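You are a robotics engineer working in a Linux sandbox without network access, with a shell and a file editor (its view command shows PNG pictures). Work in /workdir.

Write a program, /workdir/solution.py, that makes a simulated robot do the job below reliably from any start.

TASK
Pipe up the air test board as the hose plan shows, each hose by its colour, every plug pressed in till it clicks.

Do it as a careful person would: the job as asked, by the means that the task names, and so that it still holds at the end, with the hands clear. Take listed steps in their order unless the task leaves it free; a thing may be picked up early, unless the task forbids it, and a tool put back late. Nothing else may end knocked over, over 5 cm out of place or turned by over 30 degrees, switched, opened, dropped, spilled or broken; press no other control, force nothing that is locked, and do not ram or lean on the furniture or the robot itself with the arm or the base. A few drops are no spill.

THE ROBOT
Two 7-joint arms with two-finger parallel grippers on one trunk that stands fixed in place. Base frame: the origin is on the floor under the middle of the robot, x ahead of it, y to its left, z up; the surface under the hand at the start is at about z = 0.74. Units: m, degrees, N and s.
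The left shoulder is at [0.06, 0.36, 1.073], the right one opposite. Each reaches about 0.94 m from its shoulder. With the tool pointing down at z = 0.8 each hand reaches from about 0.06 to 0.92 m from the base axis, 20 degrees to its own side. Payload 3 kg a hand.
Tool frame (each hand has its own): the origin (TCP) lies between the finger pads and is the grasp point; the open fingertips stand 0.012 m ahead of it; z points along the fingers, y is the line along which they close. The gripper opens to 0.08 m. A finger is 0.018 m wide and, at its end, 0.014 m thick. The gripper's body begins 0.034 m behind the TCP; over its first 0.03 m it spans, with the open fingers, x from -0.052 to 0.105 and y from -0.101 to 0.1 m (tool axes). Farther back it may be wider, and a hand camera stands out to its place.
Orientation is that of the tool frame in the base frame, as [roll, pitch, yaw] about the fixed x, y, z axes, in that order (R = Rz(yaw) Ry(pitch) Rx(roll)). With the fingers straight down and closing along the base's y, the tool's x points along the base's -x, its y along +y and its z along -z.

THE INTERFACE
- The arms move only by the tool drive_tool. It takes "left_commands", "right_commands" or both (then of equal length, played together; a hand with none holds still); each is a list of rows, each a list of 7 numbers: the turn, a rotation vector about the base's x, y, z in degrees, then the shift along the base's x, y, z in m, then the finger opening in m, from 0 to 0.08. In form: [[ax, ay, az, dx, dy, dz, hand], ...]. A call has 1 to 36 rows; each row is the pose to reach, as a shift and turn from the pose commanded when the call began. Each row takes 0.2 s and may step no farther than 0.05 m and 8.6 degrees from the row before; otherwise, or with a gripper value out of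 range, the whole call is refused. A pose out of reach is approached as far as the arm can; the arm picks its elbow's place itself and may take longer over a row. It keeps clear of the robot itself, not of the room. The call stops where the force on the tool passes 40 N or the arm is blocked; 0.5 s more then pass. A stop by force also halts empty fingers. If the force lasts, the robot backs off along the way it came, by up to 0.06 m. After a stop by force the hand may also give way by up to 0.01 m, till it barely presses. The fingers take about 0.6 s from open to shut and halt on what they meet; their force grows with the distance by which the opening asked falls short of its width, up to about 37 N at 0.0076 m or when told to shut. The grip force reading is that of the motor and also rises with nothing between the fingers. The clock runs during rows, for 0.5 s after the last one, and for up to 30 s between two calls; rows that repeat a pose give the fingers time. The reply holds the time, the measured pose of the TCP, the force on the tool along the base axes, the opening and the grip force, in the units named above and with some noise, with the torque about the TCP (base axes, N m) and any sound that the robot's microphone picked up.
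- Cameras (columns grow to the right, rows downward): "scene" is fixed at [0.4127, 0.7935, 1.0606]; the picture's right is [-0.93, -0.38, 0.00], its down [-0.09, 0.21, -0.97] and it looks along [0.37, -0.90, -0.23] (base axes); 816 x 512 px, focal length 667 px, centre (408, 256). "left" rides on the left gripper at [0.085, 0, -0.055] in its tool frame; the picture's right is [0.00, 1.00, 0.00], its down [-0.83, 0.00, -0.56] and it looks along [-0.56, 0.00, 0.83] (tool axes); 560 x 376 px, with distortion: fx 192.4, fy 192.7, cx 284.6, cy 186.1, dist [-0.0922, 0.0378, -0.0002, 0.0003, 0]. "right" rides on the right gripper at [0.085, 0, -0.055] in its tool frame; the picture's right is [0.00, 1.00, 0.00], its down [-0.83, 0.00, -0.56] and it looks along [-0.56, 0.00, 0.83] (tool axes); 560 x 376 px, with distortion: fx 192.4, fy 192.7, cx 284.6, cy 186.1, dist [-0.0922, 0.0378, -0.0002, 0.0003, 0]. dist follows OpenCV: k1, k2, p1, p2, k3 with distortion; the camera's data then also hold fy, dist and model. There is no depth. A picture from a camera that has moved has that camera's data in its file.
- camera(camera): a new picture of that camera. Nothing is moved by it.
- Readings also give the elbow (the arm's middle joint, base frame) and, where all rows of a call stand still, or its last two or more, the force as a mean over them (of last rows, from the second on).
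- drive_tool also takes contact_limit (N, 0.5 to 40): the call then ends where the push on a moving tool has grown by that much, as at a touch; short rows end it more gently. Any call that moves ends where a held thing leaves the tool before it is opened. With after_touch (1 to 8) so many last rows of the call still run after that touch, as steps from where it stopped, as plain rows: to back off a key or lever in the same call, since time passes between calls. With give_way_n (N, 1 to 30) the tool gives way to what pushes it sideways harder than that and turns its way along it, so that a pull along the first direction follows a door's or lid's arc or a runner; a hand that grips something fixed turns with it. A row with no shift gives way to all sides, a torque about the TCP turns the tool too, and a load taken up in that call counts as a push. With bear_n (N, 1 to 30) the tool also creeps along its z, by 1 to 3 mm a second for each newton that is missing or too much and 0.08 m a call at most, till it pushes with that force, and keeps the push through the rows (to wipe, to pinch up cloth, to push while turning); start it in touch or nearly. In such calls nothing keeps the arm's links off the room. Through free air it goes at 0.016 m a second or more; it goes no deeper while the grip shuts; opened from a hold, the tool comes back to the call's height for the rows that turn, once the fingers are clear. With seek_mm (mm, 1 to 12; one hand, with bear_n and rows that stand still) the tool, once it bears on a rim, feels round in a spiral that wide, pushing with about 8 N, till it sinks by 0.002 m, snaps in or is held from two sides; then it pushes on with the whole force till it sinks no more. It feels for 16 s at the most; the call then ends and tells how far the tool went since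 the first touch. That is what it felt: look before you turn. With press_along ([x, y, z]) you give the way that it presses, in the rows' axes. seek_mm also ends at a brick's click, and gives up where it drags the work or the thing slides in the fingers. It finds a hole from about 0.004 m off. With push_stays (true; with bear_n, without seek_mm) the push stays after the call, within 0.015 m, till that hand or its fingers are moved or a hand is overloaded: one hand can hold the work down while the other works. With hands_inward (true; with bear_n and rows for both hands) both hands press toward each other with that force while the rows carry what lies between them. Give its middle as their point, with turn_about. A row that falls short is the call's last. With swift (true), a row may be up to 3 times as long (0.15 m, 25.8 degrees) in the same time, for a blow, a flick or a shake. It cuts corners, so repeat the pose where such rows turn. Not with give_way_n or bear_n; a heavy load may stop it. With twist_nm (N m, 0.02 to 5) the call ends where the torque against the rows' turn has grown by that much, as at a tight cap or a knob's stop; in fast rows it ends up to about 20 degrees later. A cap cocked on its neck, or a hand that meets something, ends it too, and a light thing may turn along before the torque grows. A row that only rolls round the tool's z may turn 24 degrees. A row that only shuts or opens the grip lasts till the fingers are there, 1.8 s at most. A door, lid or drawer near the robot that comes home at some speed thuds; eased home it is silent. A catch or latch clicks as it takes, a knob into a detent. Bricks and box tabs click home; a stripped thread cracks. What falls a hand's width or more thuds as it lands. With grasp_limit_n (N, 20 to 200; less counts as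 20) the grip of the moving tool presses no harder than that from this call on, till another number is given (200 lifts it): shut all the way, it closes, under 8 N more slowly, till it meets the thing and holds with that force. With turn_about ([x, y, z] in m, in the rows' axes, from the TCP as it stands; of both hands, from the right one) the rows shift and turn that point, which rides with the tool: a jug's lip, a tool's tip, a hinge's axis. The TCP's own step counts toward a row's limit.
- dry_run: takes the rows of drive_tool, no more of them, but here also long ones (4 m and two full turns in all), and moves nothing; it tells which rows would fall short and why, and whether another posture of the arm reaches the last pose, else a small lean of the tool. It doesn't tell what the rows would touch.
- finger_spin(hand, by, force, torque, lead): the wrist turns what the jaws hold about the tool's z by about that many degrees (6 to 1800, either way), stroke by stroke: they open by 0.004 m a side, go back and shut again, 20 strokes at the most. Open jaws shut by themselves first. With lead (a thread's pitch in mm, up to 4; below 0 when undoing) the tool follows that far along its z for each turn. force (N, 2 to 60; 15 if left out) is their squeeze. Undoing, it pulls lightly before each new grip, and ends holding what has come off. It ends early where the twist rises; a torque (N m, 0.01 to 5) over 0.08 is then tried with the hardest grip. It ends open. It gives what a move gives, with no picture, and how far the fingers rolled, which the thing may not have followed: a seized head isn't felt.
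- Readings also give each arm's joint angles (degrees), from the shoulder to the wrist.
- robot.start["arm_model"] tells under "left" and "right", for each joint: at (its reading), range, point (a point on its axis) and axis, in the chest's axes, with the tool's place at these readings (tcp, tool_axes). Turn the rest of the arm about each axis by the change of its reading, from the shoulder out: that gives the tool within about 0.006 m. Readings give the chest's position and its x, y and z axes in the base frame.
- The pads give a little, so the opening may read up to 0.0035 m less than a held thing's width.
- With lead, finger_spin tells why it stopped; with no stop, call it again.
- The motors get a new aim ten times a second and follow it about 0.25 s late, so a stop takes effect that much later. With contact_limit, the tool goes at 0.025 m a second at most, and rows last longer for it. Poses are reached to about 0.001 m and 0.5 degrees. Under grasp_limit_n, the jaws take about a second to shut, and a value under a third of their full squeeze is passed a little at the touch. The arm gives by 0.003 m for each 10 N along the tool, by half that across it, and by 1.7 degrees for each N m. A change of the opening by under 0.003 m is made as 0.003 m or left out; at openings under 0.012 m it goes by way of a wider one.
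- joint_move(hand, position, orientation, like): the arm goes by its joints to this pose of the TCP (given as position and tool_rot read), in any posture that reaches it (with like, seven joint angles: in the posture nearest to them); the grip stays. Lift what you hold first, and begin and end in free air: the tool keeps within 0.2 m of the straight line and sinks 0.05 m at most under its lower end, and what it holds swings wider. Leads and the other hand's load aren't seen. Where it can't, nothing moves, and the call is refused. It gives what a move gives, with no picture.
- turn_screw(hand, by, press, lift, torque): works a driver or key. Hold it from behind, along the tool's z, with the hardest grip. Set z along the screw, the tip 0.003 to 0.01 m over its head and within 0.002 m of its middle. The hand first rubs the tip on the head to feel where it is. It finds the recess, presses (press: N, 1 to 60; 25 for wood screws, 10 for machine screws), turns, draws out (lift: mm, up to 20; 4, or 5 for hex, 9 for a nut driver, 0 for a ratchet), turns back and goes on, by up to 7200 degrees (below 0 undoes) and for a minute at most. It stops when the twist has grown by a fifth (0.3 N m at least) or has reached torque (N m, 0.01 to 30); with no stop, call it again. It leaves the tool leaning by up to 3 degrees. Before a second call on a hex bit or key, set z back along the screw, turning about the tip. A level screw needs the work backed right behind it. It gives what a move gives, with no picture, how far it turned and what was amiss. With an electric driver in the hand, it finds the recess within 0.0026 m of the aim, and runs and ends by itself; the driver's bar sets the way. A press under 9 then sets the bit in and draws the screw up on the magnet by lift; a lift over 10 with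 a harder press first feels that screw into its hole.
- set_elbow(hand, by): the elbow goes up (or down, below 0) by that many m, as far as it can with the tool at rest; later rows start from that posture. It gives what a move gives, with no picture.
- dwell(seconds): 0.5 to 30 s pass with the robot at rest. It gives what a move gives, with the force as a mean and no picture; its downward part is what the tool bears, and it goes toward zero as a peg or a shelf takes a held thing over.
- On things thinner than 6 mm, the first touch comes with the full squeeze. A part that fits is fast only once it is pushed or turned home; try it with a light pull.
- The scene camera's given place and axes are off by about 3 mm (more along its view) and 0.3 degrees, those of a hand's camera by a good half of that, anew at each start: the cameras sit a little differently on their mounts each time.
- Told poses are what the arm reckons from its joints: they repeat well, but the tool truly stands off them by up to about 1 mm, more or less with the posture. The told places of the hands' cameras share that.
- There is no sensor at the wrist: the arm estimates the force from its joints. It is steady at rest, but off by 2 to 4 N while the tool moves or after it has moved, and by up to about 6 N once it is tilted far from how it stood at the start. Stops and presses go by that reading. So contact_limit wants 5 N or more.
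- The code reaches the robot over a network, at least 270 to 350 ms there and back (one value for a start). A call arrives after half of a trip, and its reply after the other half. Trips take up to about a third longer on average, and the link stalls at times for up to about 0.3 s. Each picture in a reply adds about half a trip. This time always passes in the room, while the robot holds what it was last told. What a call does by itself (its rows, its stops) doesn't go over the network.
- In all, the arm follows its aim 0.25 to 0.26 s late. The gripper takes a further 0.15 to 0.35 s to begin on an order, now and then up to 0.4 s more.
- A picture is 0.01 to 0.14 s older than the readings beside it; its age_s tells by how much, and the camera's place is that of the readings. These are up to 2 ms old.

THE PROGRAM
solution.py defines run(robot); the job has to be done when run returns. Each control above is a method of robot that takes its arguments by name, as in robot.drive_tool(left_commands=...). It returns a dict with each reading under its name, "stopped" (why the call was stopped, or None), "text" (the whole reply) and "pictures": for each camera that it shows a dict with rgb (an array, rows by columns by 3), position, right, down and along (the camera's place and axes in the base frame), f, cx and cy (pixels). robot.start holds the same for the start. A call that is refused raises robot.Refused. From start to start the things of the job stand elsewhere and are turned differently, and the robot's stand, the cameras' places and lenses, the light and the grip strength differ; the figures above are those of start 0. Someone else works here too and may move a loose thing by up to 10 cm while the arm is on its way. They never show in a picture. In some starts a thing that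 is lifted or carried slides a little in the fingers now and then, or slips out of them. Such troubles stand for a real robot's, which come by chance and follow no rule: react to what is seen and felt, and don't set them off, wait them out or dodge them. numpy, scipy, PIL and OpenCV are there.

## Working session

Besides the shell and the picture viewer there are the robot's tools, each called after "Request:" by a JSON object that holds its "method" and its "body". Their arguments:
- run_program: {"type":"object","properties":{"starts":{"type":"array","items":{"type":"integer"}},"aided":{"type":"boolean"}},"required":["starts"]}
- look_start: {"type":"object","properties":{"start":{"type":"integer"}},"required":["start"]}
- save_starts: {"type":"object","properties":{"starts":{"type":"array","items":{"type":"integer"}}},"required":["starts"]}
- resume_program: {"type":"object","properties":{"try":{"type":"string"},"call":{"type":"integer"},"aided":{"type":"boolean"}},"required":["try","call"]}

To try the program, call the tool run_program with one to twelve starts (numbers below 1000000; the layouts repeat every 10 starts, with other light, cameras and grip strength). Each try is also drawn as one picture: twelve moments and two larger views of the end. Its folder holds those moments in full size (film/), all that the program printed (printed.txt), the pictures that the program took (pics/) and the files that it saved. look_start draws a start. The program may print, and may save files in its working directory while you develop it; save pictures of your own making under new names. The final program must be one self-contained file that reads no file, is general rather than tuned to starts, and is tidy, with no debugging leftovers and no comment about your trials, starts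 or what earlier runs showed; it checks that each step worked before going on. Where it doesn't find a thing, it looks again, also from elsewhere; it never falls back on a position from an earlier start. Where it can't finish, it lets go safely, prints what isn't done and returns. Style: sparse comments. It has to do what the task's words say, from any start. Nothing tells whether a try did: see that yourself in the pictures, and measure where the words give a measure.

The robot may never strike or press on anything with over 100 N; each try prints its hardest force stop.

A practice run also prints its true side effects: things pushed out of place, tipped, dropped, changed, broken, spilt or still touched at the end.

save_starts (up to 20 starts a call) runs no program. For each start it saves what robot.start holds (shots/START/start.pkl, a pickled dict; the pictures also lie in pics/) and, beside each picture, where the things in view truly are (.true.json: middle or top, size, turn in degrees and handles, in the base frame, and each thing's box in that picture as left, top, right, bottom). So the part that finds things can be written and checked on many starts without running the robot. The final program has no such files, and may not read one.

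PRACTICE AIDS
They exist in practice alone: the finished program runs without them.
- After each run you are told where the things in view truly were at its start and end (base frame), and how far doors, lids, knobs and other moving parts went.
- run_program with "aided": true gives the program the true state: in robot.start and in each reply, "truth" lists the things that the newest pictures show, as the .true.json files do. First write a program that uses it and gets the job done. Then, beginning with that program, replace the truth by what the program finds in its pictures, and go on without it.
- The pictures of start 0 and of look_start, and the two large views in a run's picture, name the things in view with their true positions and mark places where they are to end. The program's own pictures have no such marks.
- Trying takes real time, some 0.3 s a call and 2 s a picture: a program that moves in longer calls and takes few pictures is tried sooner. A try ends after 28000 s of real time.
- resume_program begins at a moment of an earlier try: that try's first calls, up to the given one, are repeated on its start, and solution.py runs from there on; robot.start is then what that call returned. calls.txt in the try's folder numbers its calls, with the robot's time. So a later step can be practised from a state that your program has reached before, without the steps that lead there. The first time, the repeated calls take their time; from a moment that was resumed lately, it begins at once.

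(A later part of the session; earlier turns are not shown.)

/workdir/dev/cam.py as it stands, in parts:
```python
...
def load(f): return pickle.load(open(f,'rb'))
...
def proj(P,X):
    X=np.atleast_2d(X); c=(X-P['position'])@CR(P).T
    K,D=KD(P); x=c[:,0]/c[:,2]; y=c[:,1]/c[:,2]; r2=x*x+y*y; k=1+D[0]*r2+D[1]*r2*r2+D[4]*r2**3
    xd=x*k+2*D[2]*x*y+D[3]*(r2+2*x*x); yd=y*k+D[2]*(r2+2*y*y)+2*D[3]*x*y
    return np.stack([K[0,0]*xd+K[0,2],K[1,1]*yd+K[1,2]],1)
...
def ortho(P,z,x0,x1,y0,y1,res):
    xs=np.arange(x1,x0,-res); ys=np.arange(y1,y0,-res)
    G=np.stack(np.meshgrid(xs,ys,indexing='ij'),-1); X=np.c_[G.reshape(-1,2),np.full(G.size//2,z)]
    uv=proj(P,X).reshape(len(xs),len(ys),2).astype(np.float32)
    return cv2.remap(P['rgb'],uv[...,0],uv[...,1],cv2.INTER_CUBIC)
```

View /workdir/v/a.png

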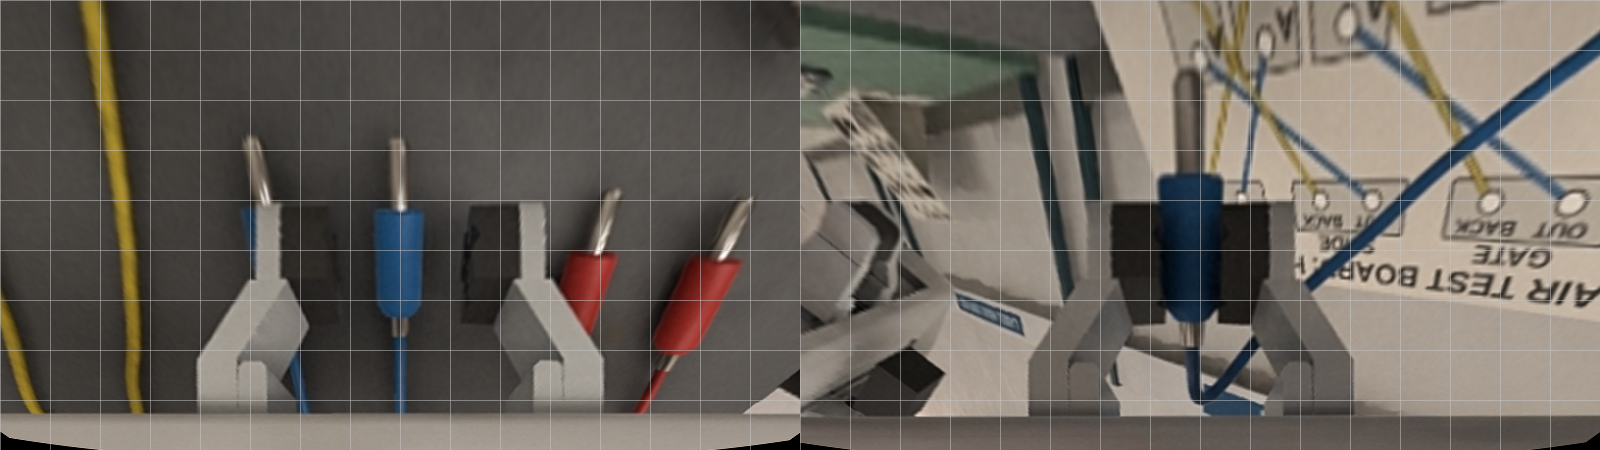

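```bash
cd /workdir; python3 - <<'EOF'
import sys,json; sys.path.insert(0,'dev')
from cam import *
np.set_printoptions(precision=2,suppress=True,linewidth=170)
tiles=[]
for i in range(10):
    st=load(f'shots/{i}/start.pkl')
    for c in ('left','right'):
        P=st['pictures'][c]; T=json.load(open(f'shots/{i}/pics/000_{c}.true.json')); T=T['things'] if isinstance(T,dict) else T
        rgb=P['rgb'].astype(float); out={}
        for t in T:
            if 'plug' in t['name']:
                uv=proj(P,np.array(t['centre']))[0].round().astype(int)
                if 0<uv[0]<559 and 0<uv[1]<330: out.setdefault(t['name'].split()[0],[]).append(rgb[uv[1],uv[0]])
        g=rgb[345:370,100:460].reshape(-1,3).mean(0); m=np.median(rgb[:330].reshape(-1,3)/rgb[:330].reshape(-1,3).mean(1,keepdims=True).clip(1),0)
        print(i,c[0],'body',g.round(),'medchroma',m,{k:np.median(v,0) for k,v in out.items()})
        if c=='left' or i<2: tiles.append(P['rgb'])
cv2.imwrite('v/a.png',np.vstack([np.hstack(tiles[k:k+3]) for k in range(0,12,3)])[...,::-1])
EOF
```

```text
0 l body [149. 137. 128.] medchroma [1.06 1.   0.94] {'blue': array([29.5, 58. , 89.5]), 'yellow': array([180.5, 151. ,  46.5])}
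0 r body [152. 142. 133.] medchroma [1.05 1.   0.95] {'blue': array([ 54.5, 101.5, 148.5]), 'yellow': array([183. , 155. ,  49.5])}
1 l body [165. 162. 160.] medchroma [1. 1. 1.] {'blue': array([ 65.5, 112.5, 161. ]), 'yellow': array([163.5, 145.5,  61. ])}
1 r body [137. 140. 145.] medchroma [0.96 1.   1.04] {'blue': array([ 60. , 115. , 178.5]), 'yellow': array([189.5, 175. ,  60.5])}
2 l body [120. 123. 135.] medchroma [0.93 0.98 1.09] {'blue': array([ 42.,  71., 115.]), 'yellow': array([125., 116.,  56.])}
2 r body [116. 111. 116.] medchroma [1.01 0.97 1.02] {'blue': array([ 51.5, 100.5, 165. ]), 'yellow': array([176.5, 150.5,  48.5])}
3 l body [123. 121. 123.] medchroma [0.99 1.   1.01] {'blue': array([ 44.5,  91.5, 126.5]), 'yellow': array([165., 147.,  52.])}
3 r body [127. 120. 118.] medchroma [1.04 0.99 0.97] {'blue': array([ 50.5,  99. , 149.5]), 'yellow': array([167. , 142.5,  52.5])}
4 l body [173. 160. 155.] medchroma [1.06 0.99 0.96] {'blue': array([ 76., 135., 193.]), 'yellow': array([244., 205.,  69.])}
4 r body [163. 157. 155.] medchroma [1.02 0.99 0.98] {'blue': array([ 60.5, 125. , 189. ]), 'yellow': array([212. , 182.5,  56. ])}
5 l body [138. 144. 152.] medchroma [0.94 1.   1.06] {'blue': array([ 47.5,  94.5, 154. ]), 'yellow': array([180.5, 168. ,  59.5])}
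5 r body [143. 137. 136.] medchroma [1.02 0.99 0.99] {'blue': array([ 66.5, 121. , 181. ]), 'yellow': array([197.5, 170.5,  61. ])}
6 l body [168. 162. 160.] medchroma [1.01 0.99 1.  ] {'blue': array([ 71., 132., 191.]), 'yellow': array([236.5, 209.5,  79.5])}
6 r body [187. 187. 188.] medchroma [0.98 1.   1.02] {'blue': array([ 62.5, 119.5, 177.5]), 'yellow': array([208. , 187. ,  71.5])}
7 l body [126. 119. 119.] medchroma [1.02 0.98 1.  ] {'blue': array([ 48. ,  87.5, 134. ]), 'yellow': array([137.5, 116.5,  37.5])}
7 r body [119. 117. 119.] medchroma [0.99 0.99 1.02] {'blue': array([ 53. , 100.5, 157. ]), 'yellow': array([142.5, 127. ,  46.5])}
8 l body [123. 116. 116.] medchroma [1.03 0.98 1.  ] {'blue': array([ 50. ,  88.5, 134.5]), 'yellow': array([153.5, 132. ,  51. ])}
8 r body [127. 117. 117.] medchroma [1.04 0.98 0.99] {'blue': array([ 47. , 102. , 161.5]), 'yellow': array([175.5, 145. ,  39.5])}
9 l body [138. 137. 143.] medchroma [0.98 0.98 1.04] {'blue': array([ 50.5,  93. , 143. ]), 'yellow': array([167. , 148.5,  52.5])}
9 r body [148. 148. 156.] medchroma [0.97 0.98 1.05] {'blue': array([ 49.5,  99.5, 162. ]), 'yellow': array([167.5, 148.5,  49. ])}
```

View /workdir/v/a.png

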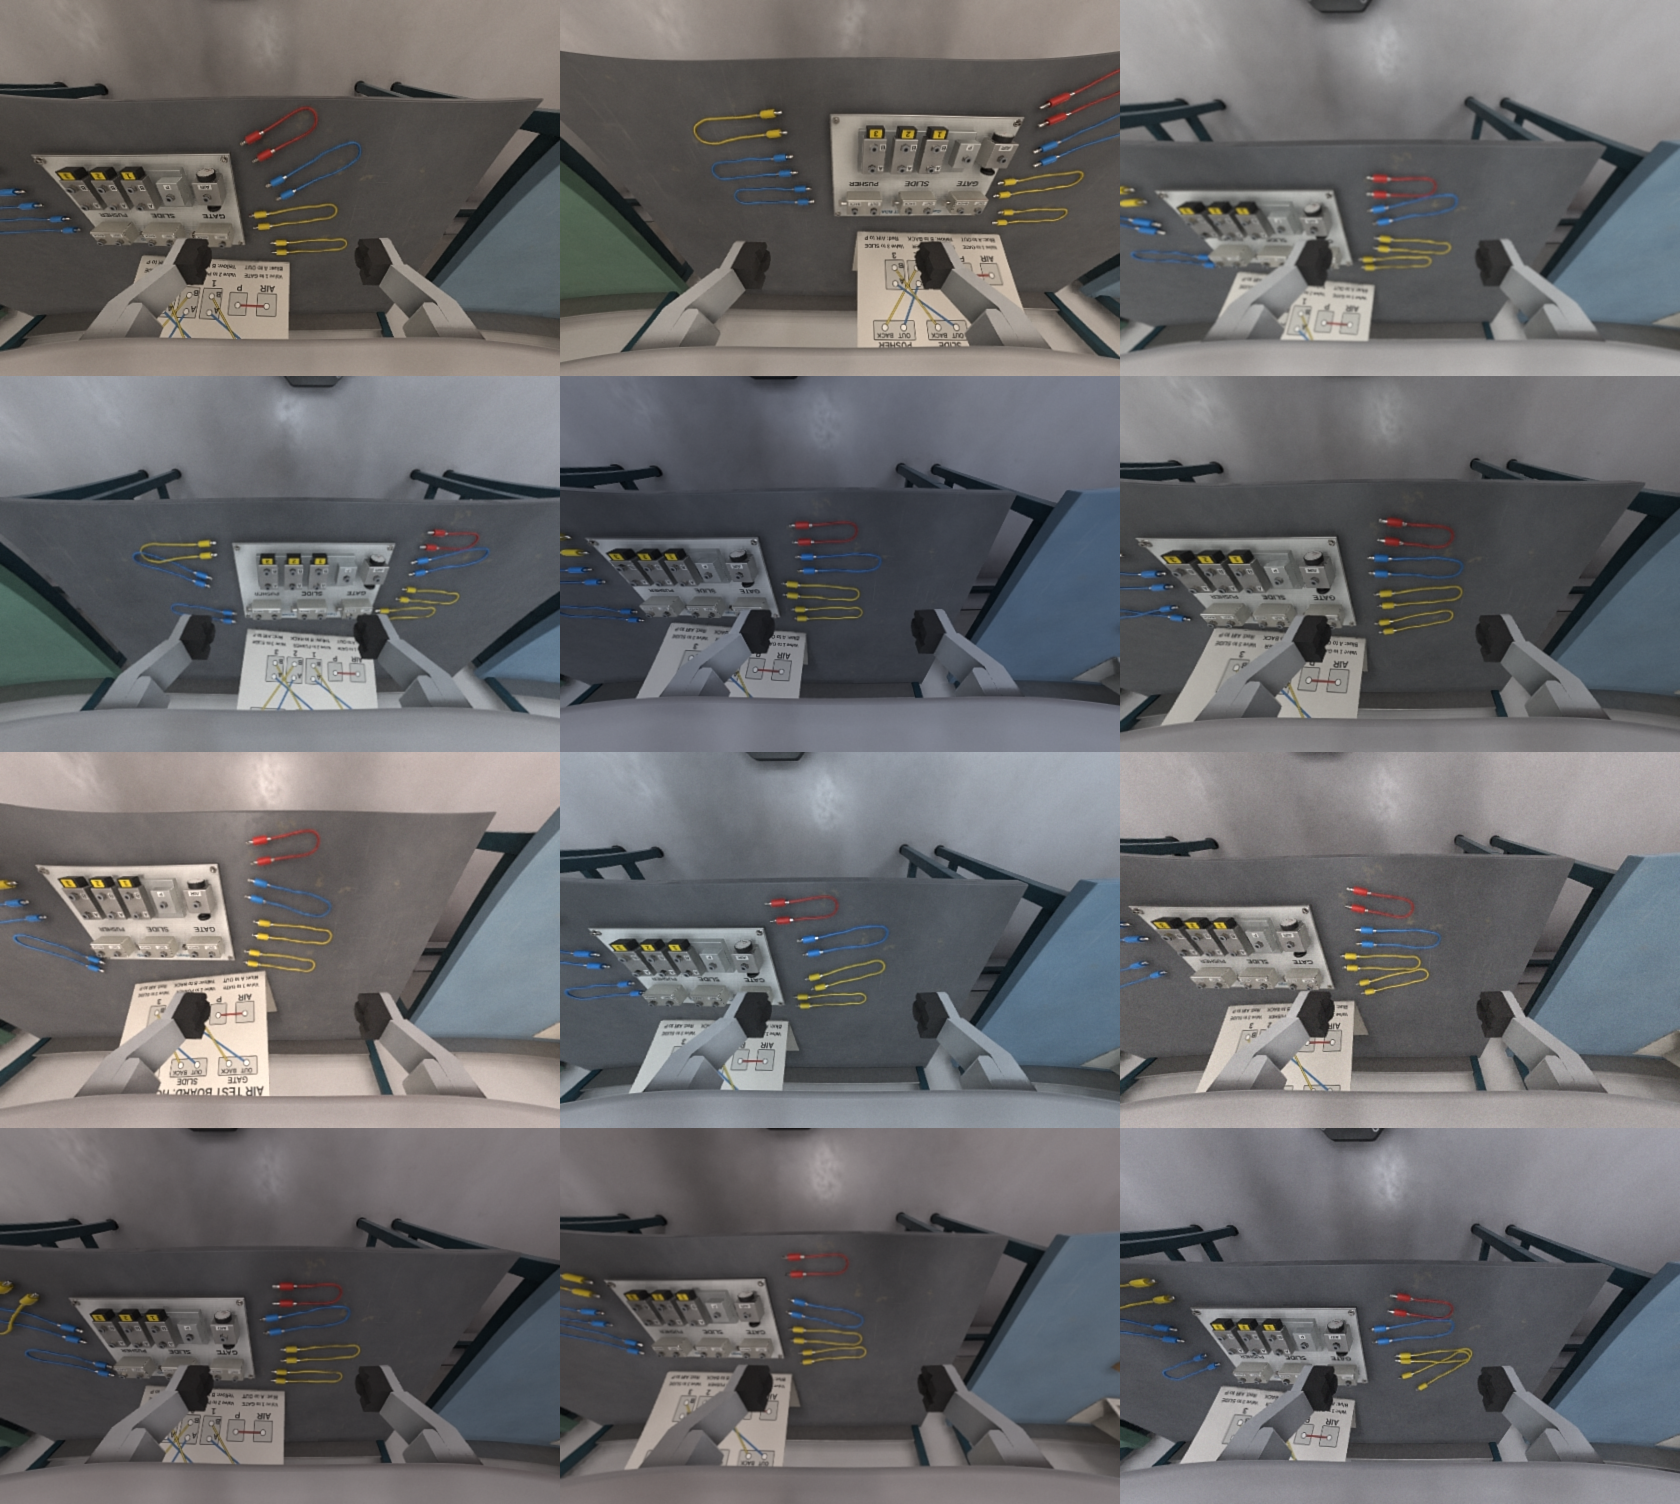

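```bash
cd /workdir; python3 - <<'EOF'
import sys,json; sys.path.insert(0,'dev')
from cam import *
from scipy.optimize import least_squares
np.set_printoptions(precision=4,suppress=True,linewidth=170)
S=load('shots/0/start.pkl')['pictures']['scene']; L=load('runs/006_start0/l1.pkl')['pic']; A=load('runs/005_start0/p4.pkl')['pic']
def corners(x):
    cx,cy,yaw,W,H,lean,z=x; f=np.array([np.cos(yaw),np.sin(yaw),0]); l=np.array([-f[1],f[0],0]); up=f*np.sin(lean)+np.array([0,0,np.cos(lean)]); c=np.array([cx,cy,z])
    return np.array([c+l*W/2,c-l*W/2,c+l*W/2+up*H,c-l*W/2+up*H]),c,l,up
obs=[(S,0,(160,367)),(S,2,(47,145)),(S,3,(268,130)),(L,0,(435,83)),(L,2,(481,281)),(L,1,(249,149)),(A,0,(86,146))]
r=least_squares(lambda x:np.concatenate([proj(P,corners(x)[0][k])[0]-uv for P,k,uv in obs]),[0.9,0,0,0.3,0.25,0.6,0.741])
print(r.x,np.degrees(r.x[[2,5]]),r.fun); C,c,l,up=corners(r.x); print(C)
tiles=[]
for P in (S,L):
    u=np.arange(0.18,-0.18,-0.0005); v=np.arange(0.27,-0.02,-0.0005); U,V=np.meshgrid(u,v); X=c+U.reshape(-1,1)*l+V.reshape(-1,1)*up
    uv=proj(P,X).reshape(*U.shape,2).astype(np.float32); tiles.append(cv2.remap(P['rgb'],uv[...,0],uv[...,1],cv2.INTER_CUBIC))
cv2.imwrite('v/a.png',np.hstack(tiles)[...,::-1])
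t=[load(f'shots/{i}/start.pkl')['pictures']['scene'] for i in range(10)]
for P in t: print(P['position'],P['along'],P['f'])
t=[cv2.resize(P['rgb'],None,fx=0.5,fy=0.5,interpolation=cv2.INTER_AREA) for P in t]; t+=[t[0]*0]*2
cv2.imwrite('v/b.png',np.vstack([np.hstack(t[k:k+4]) for k in range(0,12,4)])[...,::-1])
EOF
```

```text
[ 0.9307  0.0448 -0.0911  0.3843  0.2967  0.5146  0.7481] [-5.2207 29.4846] [ 0.54    7.7951  3.8286 -0.1352 -3.9867  0.5016  5.3677  2.4148 -4.8107  1.9026 -2.4749  8.9927 -0.8338  0.7623]
[[ 0.9481  0.2361  0.7481]
 [ 0.9132 -0.1465  0.7481]
 [ 1.0936  0.2229  1.0063]
 [ 1.0586 -0.1598  1.0063]]
[0.4127 0.7935 1.0606] [ 0.3663 -0.9011 -0.2321] 666.7
[0.5908 0.8387 1.099 ] [ 0.0969 -0.9552 -0.2798] 649.2
[ 0.3124 -0.82    1.221 ] [ 0.4274  0.803  -0.4154] 635.4
[ 0.0462 -0.5939  1.2792] [ 0.6635  0.5817 -0.4705] 702.6
[0.3203 0.715  1.2318] [ 0.4161 -0.7647 -0.492 ] 658.9
[0.3484 0.7288 1.1496] [ 0.3812 -0.8329 -0.4012] 703.4
[0.2868 0.7922 1.0832] [ 0.4511 -0.8469 -0.2814] 703.4
[0.2905 0.7937 1.2004] [ 0.4536 -0.7789 -0.433 ] 703.4
[ 0.4788 -0.9141  1.2844] [ 0.2412  0.8267 -0.5084] 600.0
[ 0.1469 -0.7078  1.2433] [ 0.5648  0.6948 -0.4454] 671.4
```

View /workdir/v/a.png

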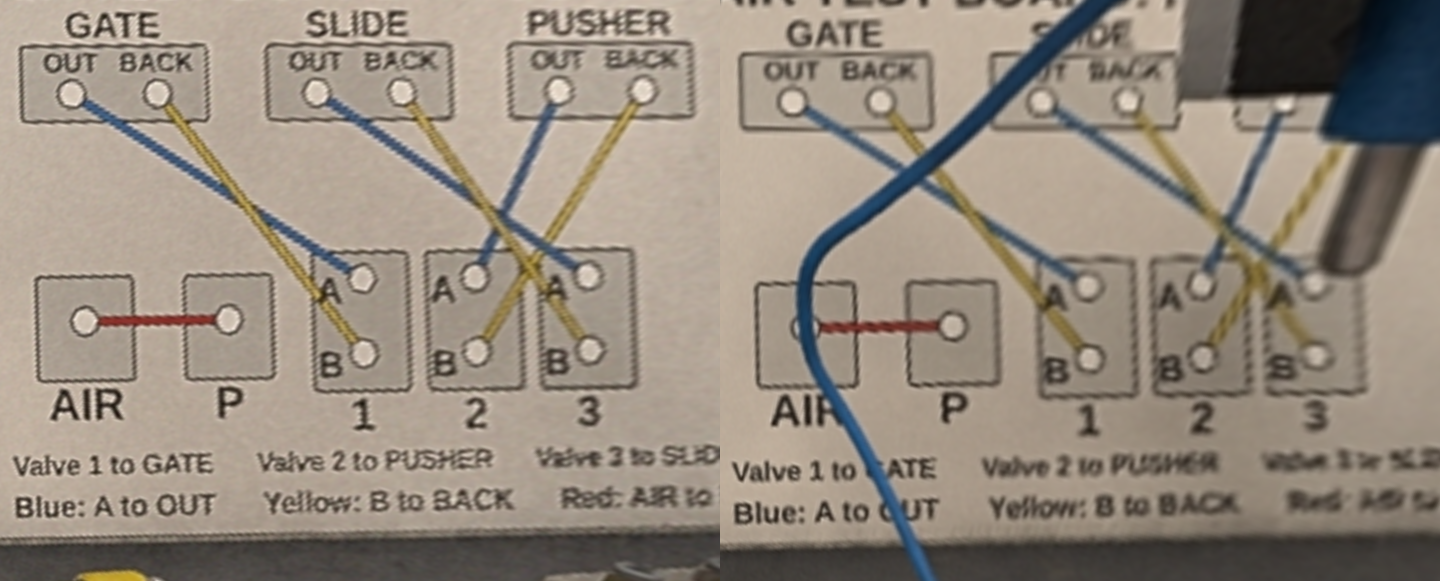

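View /workdir/v/b.png

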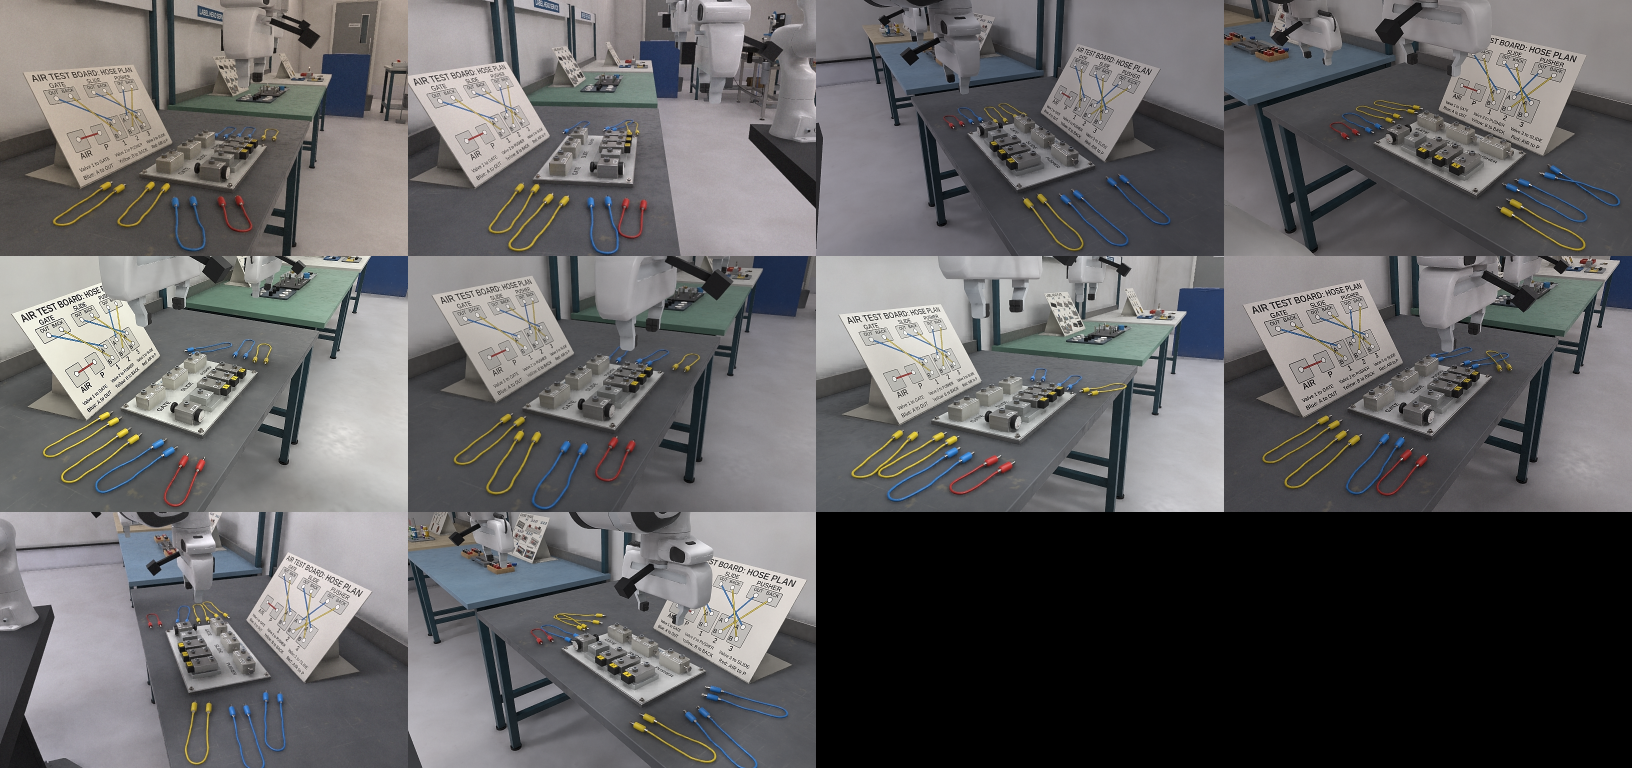

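```bash
cd /workdir; python3 - <<'EOF'
import sys,json; sys.path.insert(0,'dev')
from cam import *
np.set_printoptions(precision=3,suppress=True,linewidth=170)
for i in range(10):
    st=load(f'shots/{i}/start.pkl'); T=json.load(open(f'shots/{i}/pics/000_scene.true.json')); T=T['things'] if isinstance(T,dict) else T
    print(i,sorted({t['centre'][2] for t in T if 'plug' in t['name']}),st['chest position'],st['left_position'],st['right_position'],st['left_tool_rot'],st['left_joint angles'],st['right_joint angles'])
P=load('runs/003_start0/a2.pkl')['pic']; tiles=[]
for z in (0.751,0.7885):
    im=ortho(P,z,0.6635-0.1,0.6635+0.22,-0.0543-0.22,-0.0543+0.22,0.0005).copy(); im[::40]=im[::40]//2+[0,100,0]; im[:,::40]=im[:,::40]//2+[0,100,0]; tiles.append(im)
cv2.imwrite('v/a.png',np.hstack(tiles)[...,::-1])
EOF
```

```text
0 [0.747] [-0.0, -0.0001, 1.073] [0.5571, 0.2227, 1.0114] [0.6136, -0.2196, 1.0571] [180.0, 0.0, 180.0] [10.6, -1.4, 4.8, 129.6, 0.1, 51.8, 15.4] [9.1, 4.7, 5.3, 114.8, -0.6, 60.5, 14.6]
1 [0.747] [-0.0002, -0.0001, 1.0731] [0.4813, 0.2651, 1.0026] [0.4984, -0.1289, 1.0683] [-180.0, 0.0, -180.0] [6.1, -14.7, 6.6, 145.6, 2.2, 49.0, 11.0] [22.1, -8.7, 5.6, 128.9, 1.0, 59.6, 27.1]
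2 [0.747] [-0.0001, -0.0001, 1.0731] [0.5228, 0.304, 1.0443] [0.5112, -0.1537, 1.0188] [-180.0, -0.1, -180.0] [2.3, -12.1, 4.5, 136.3, 1.1, 55.9, 6.0] [19.7, -5.2, 4.8, 132.8, 0.5, 52.4, 24.2]
3 [0.747, 0.748] [0.0001, -0.0, 1.0729] [0.5442, 0.2453, 1.0047] [0.4789, -0.2185, 1.1017] [-180.0, 0.0, 179.9] [6.4, -3.8, 6.8, 133.5, 0.6, 50.3, 12.7] [10.0, -19.8, 8.0, 135.0, 2.9, 64.7, 16.1]
4 [0.747] [0.0001, -0.0001, 1.073] [0.6123, 0.3067, 1.0874] [0.622, -0.189, 1.0138] [-179.9, 0.1, 180.0] [5.6, 0.5, -0.1, 115.4, 0.1, 64.0, 5.4] [12.9, 10.0, 4.2, 114.5, -0.8, 55.5, 17.5]
5 [0.747] [-0.0001, -0.0001, 1.0729] [0.5032, 0.2877, 1.0264] [0.4808, -0.2101, 1.0571] [180.0, 0.0, -180.0] [4.0, -13.8, 5.2, 140.9, 1.6, 52.8, 8.1] [10.4, -16.6, 8.8, 138.6, 3.0, 57.8, 17.3]
6 [0.747] [-0.0001, 0.0001, 1.0729] [0.5403, 0.3702, 1.0489] [0.5829, -0.1434, 1.0416] [180.0, 0.0, 179.9] [-1.2, -10.0, 0.0, 133.4, 0.0, 56.6, -1.2] [17.6, 4.7, 5.0, 117.1, -0.5, 58.1, 22.9]
7 [0.747] [-0.0, -0.0001, 1.0732] [0.515, 0.3049, 1.0259] [0.5526, -0.1288, 1.0161] [180.0, 0.1, -180.0] [2.5, -12.2, 4.3, 139.3, 1.1, 52.8, 6.1] [20.5, 2.9, 4.7, 123.5, -0.3, 53.7, 25.4]
8 [0.747] [-0.0002, -0.0001, 1.0731] [0.5286, 0.25, 1.0831] [0.6522, -0.2238, 1.0167] [-180.0, 0.0, 179.9] [7.3, -11.8, 5.6, 130.0, 1.3, 61.8, 12.1] [8.5, 13.2, 4.7, 109.6, -1.3, 57.3, 13.8]
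9 [0.747] [-0.0, 0.0, 1.073] [0.4875, 0.2287, 1.0304] [0.6155, -0.2819, 1.0005] [179.9, 0.0, 180.0] [8.5, -14.5, 8.4, 140.9, 2.5, 53.6, 15.1] [5.7, 6.7, 2.4, 120.9, -0.4, 52.4, 8.3]
```

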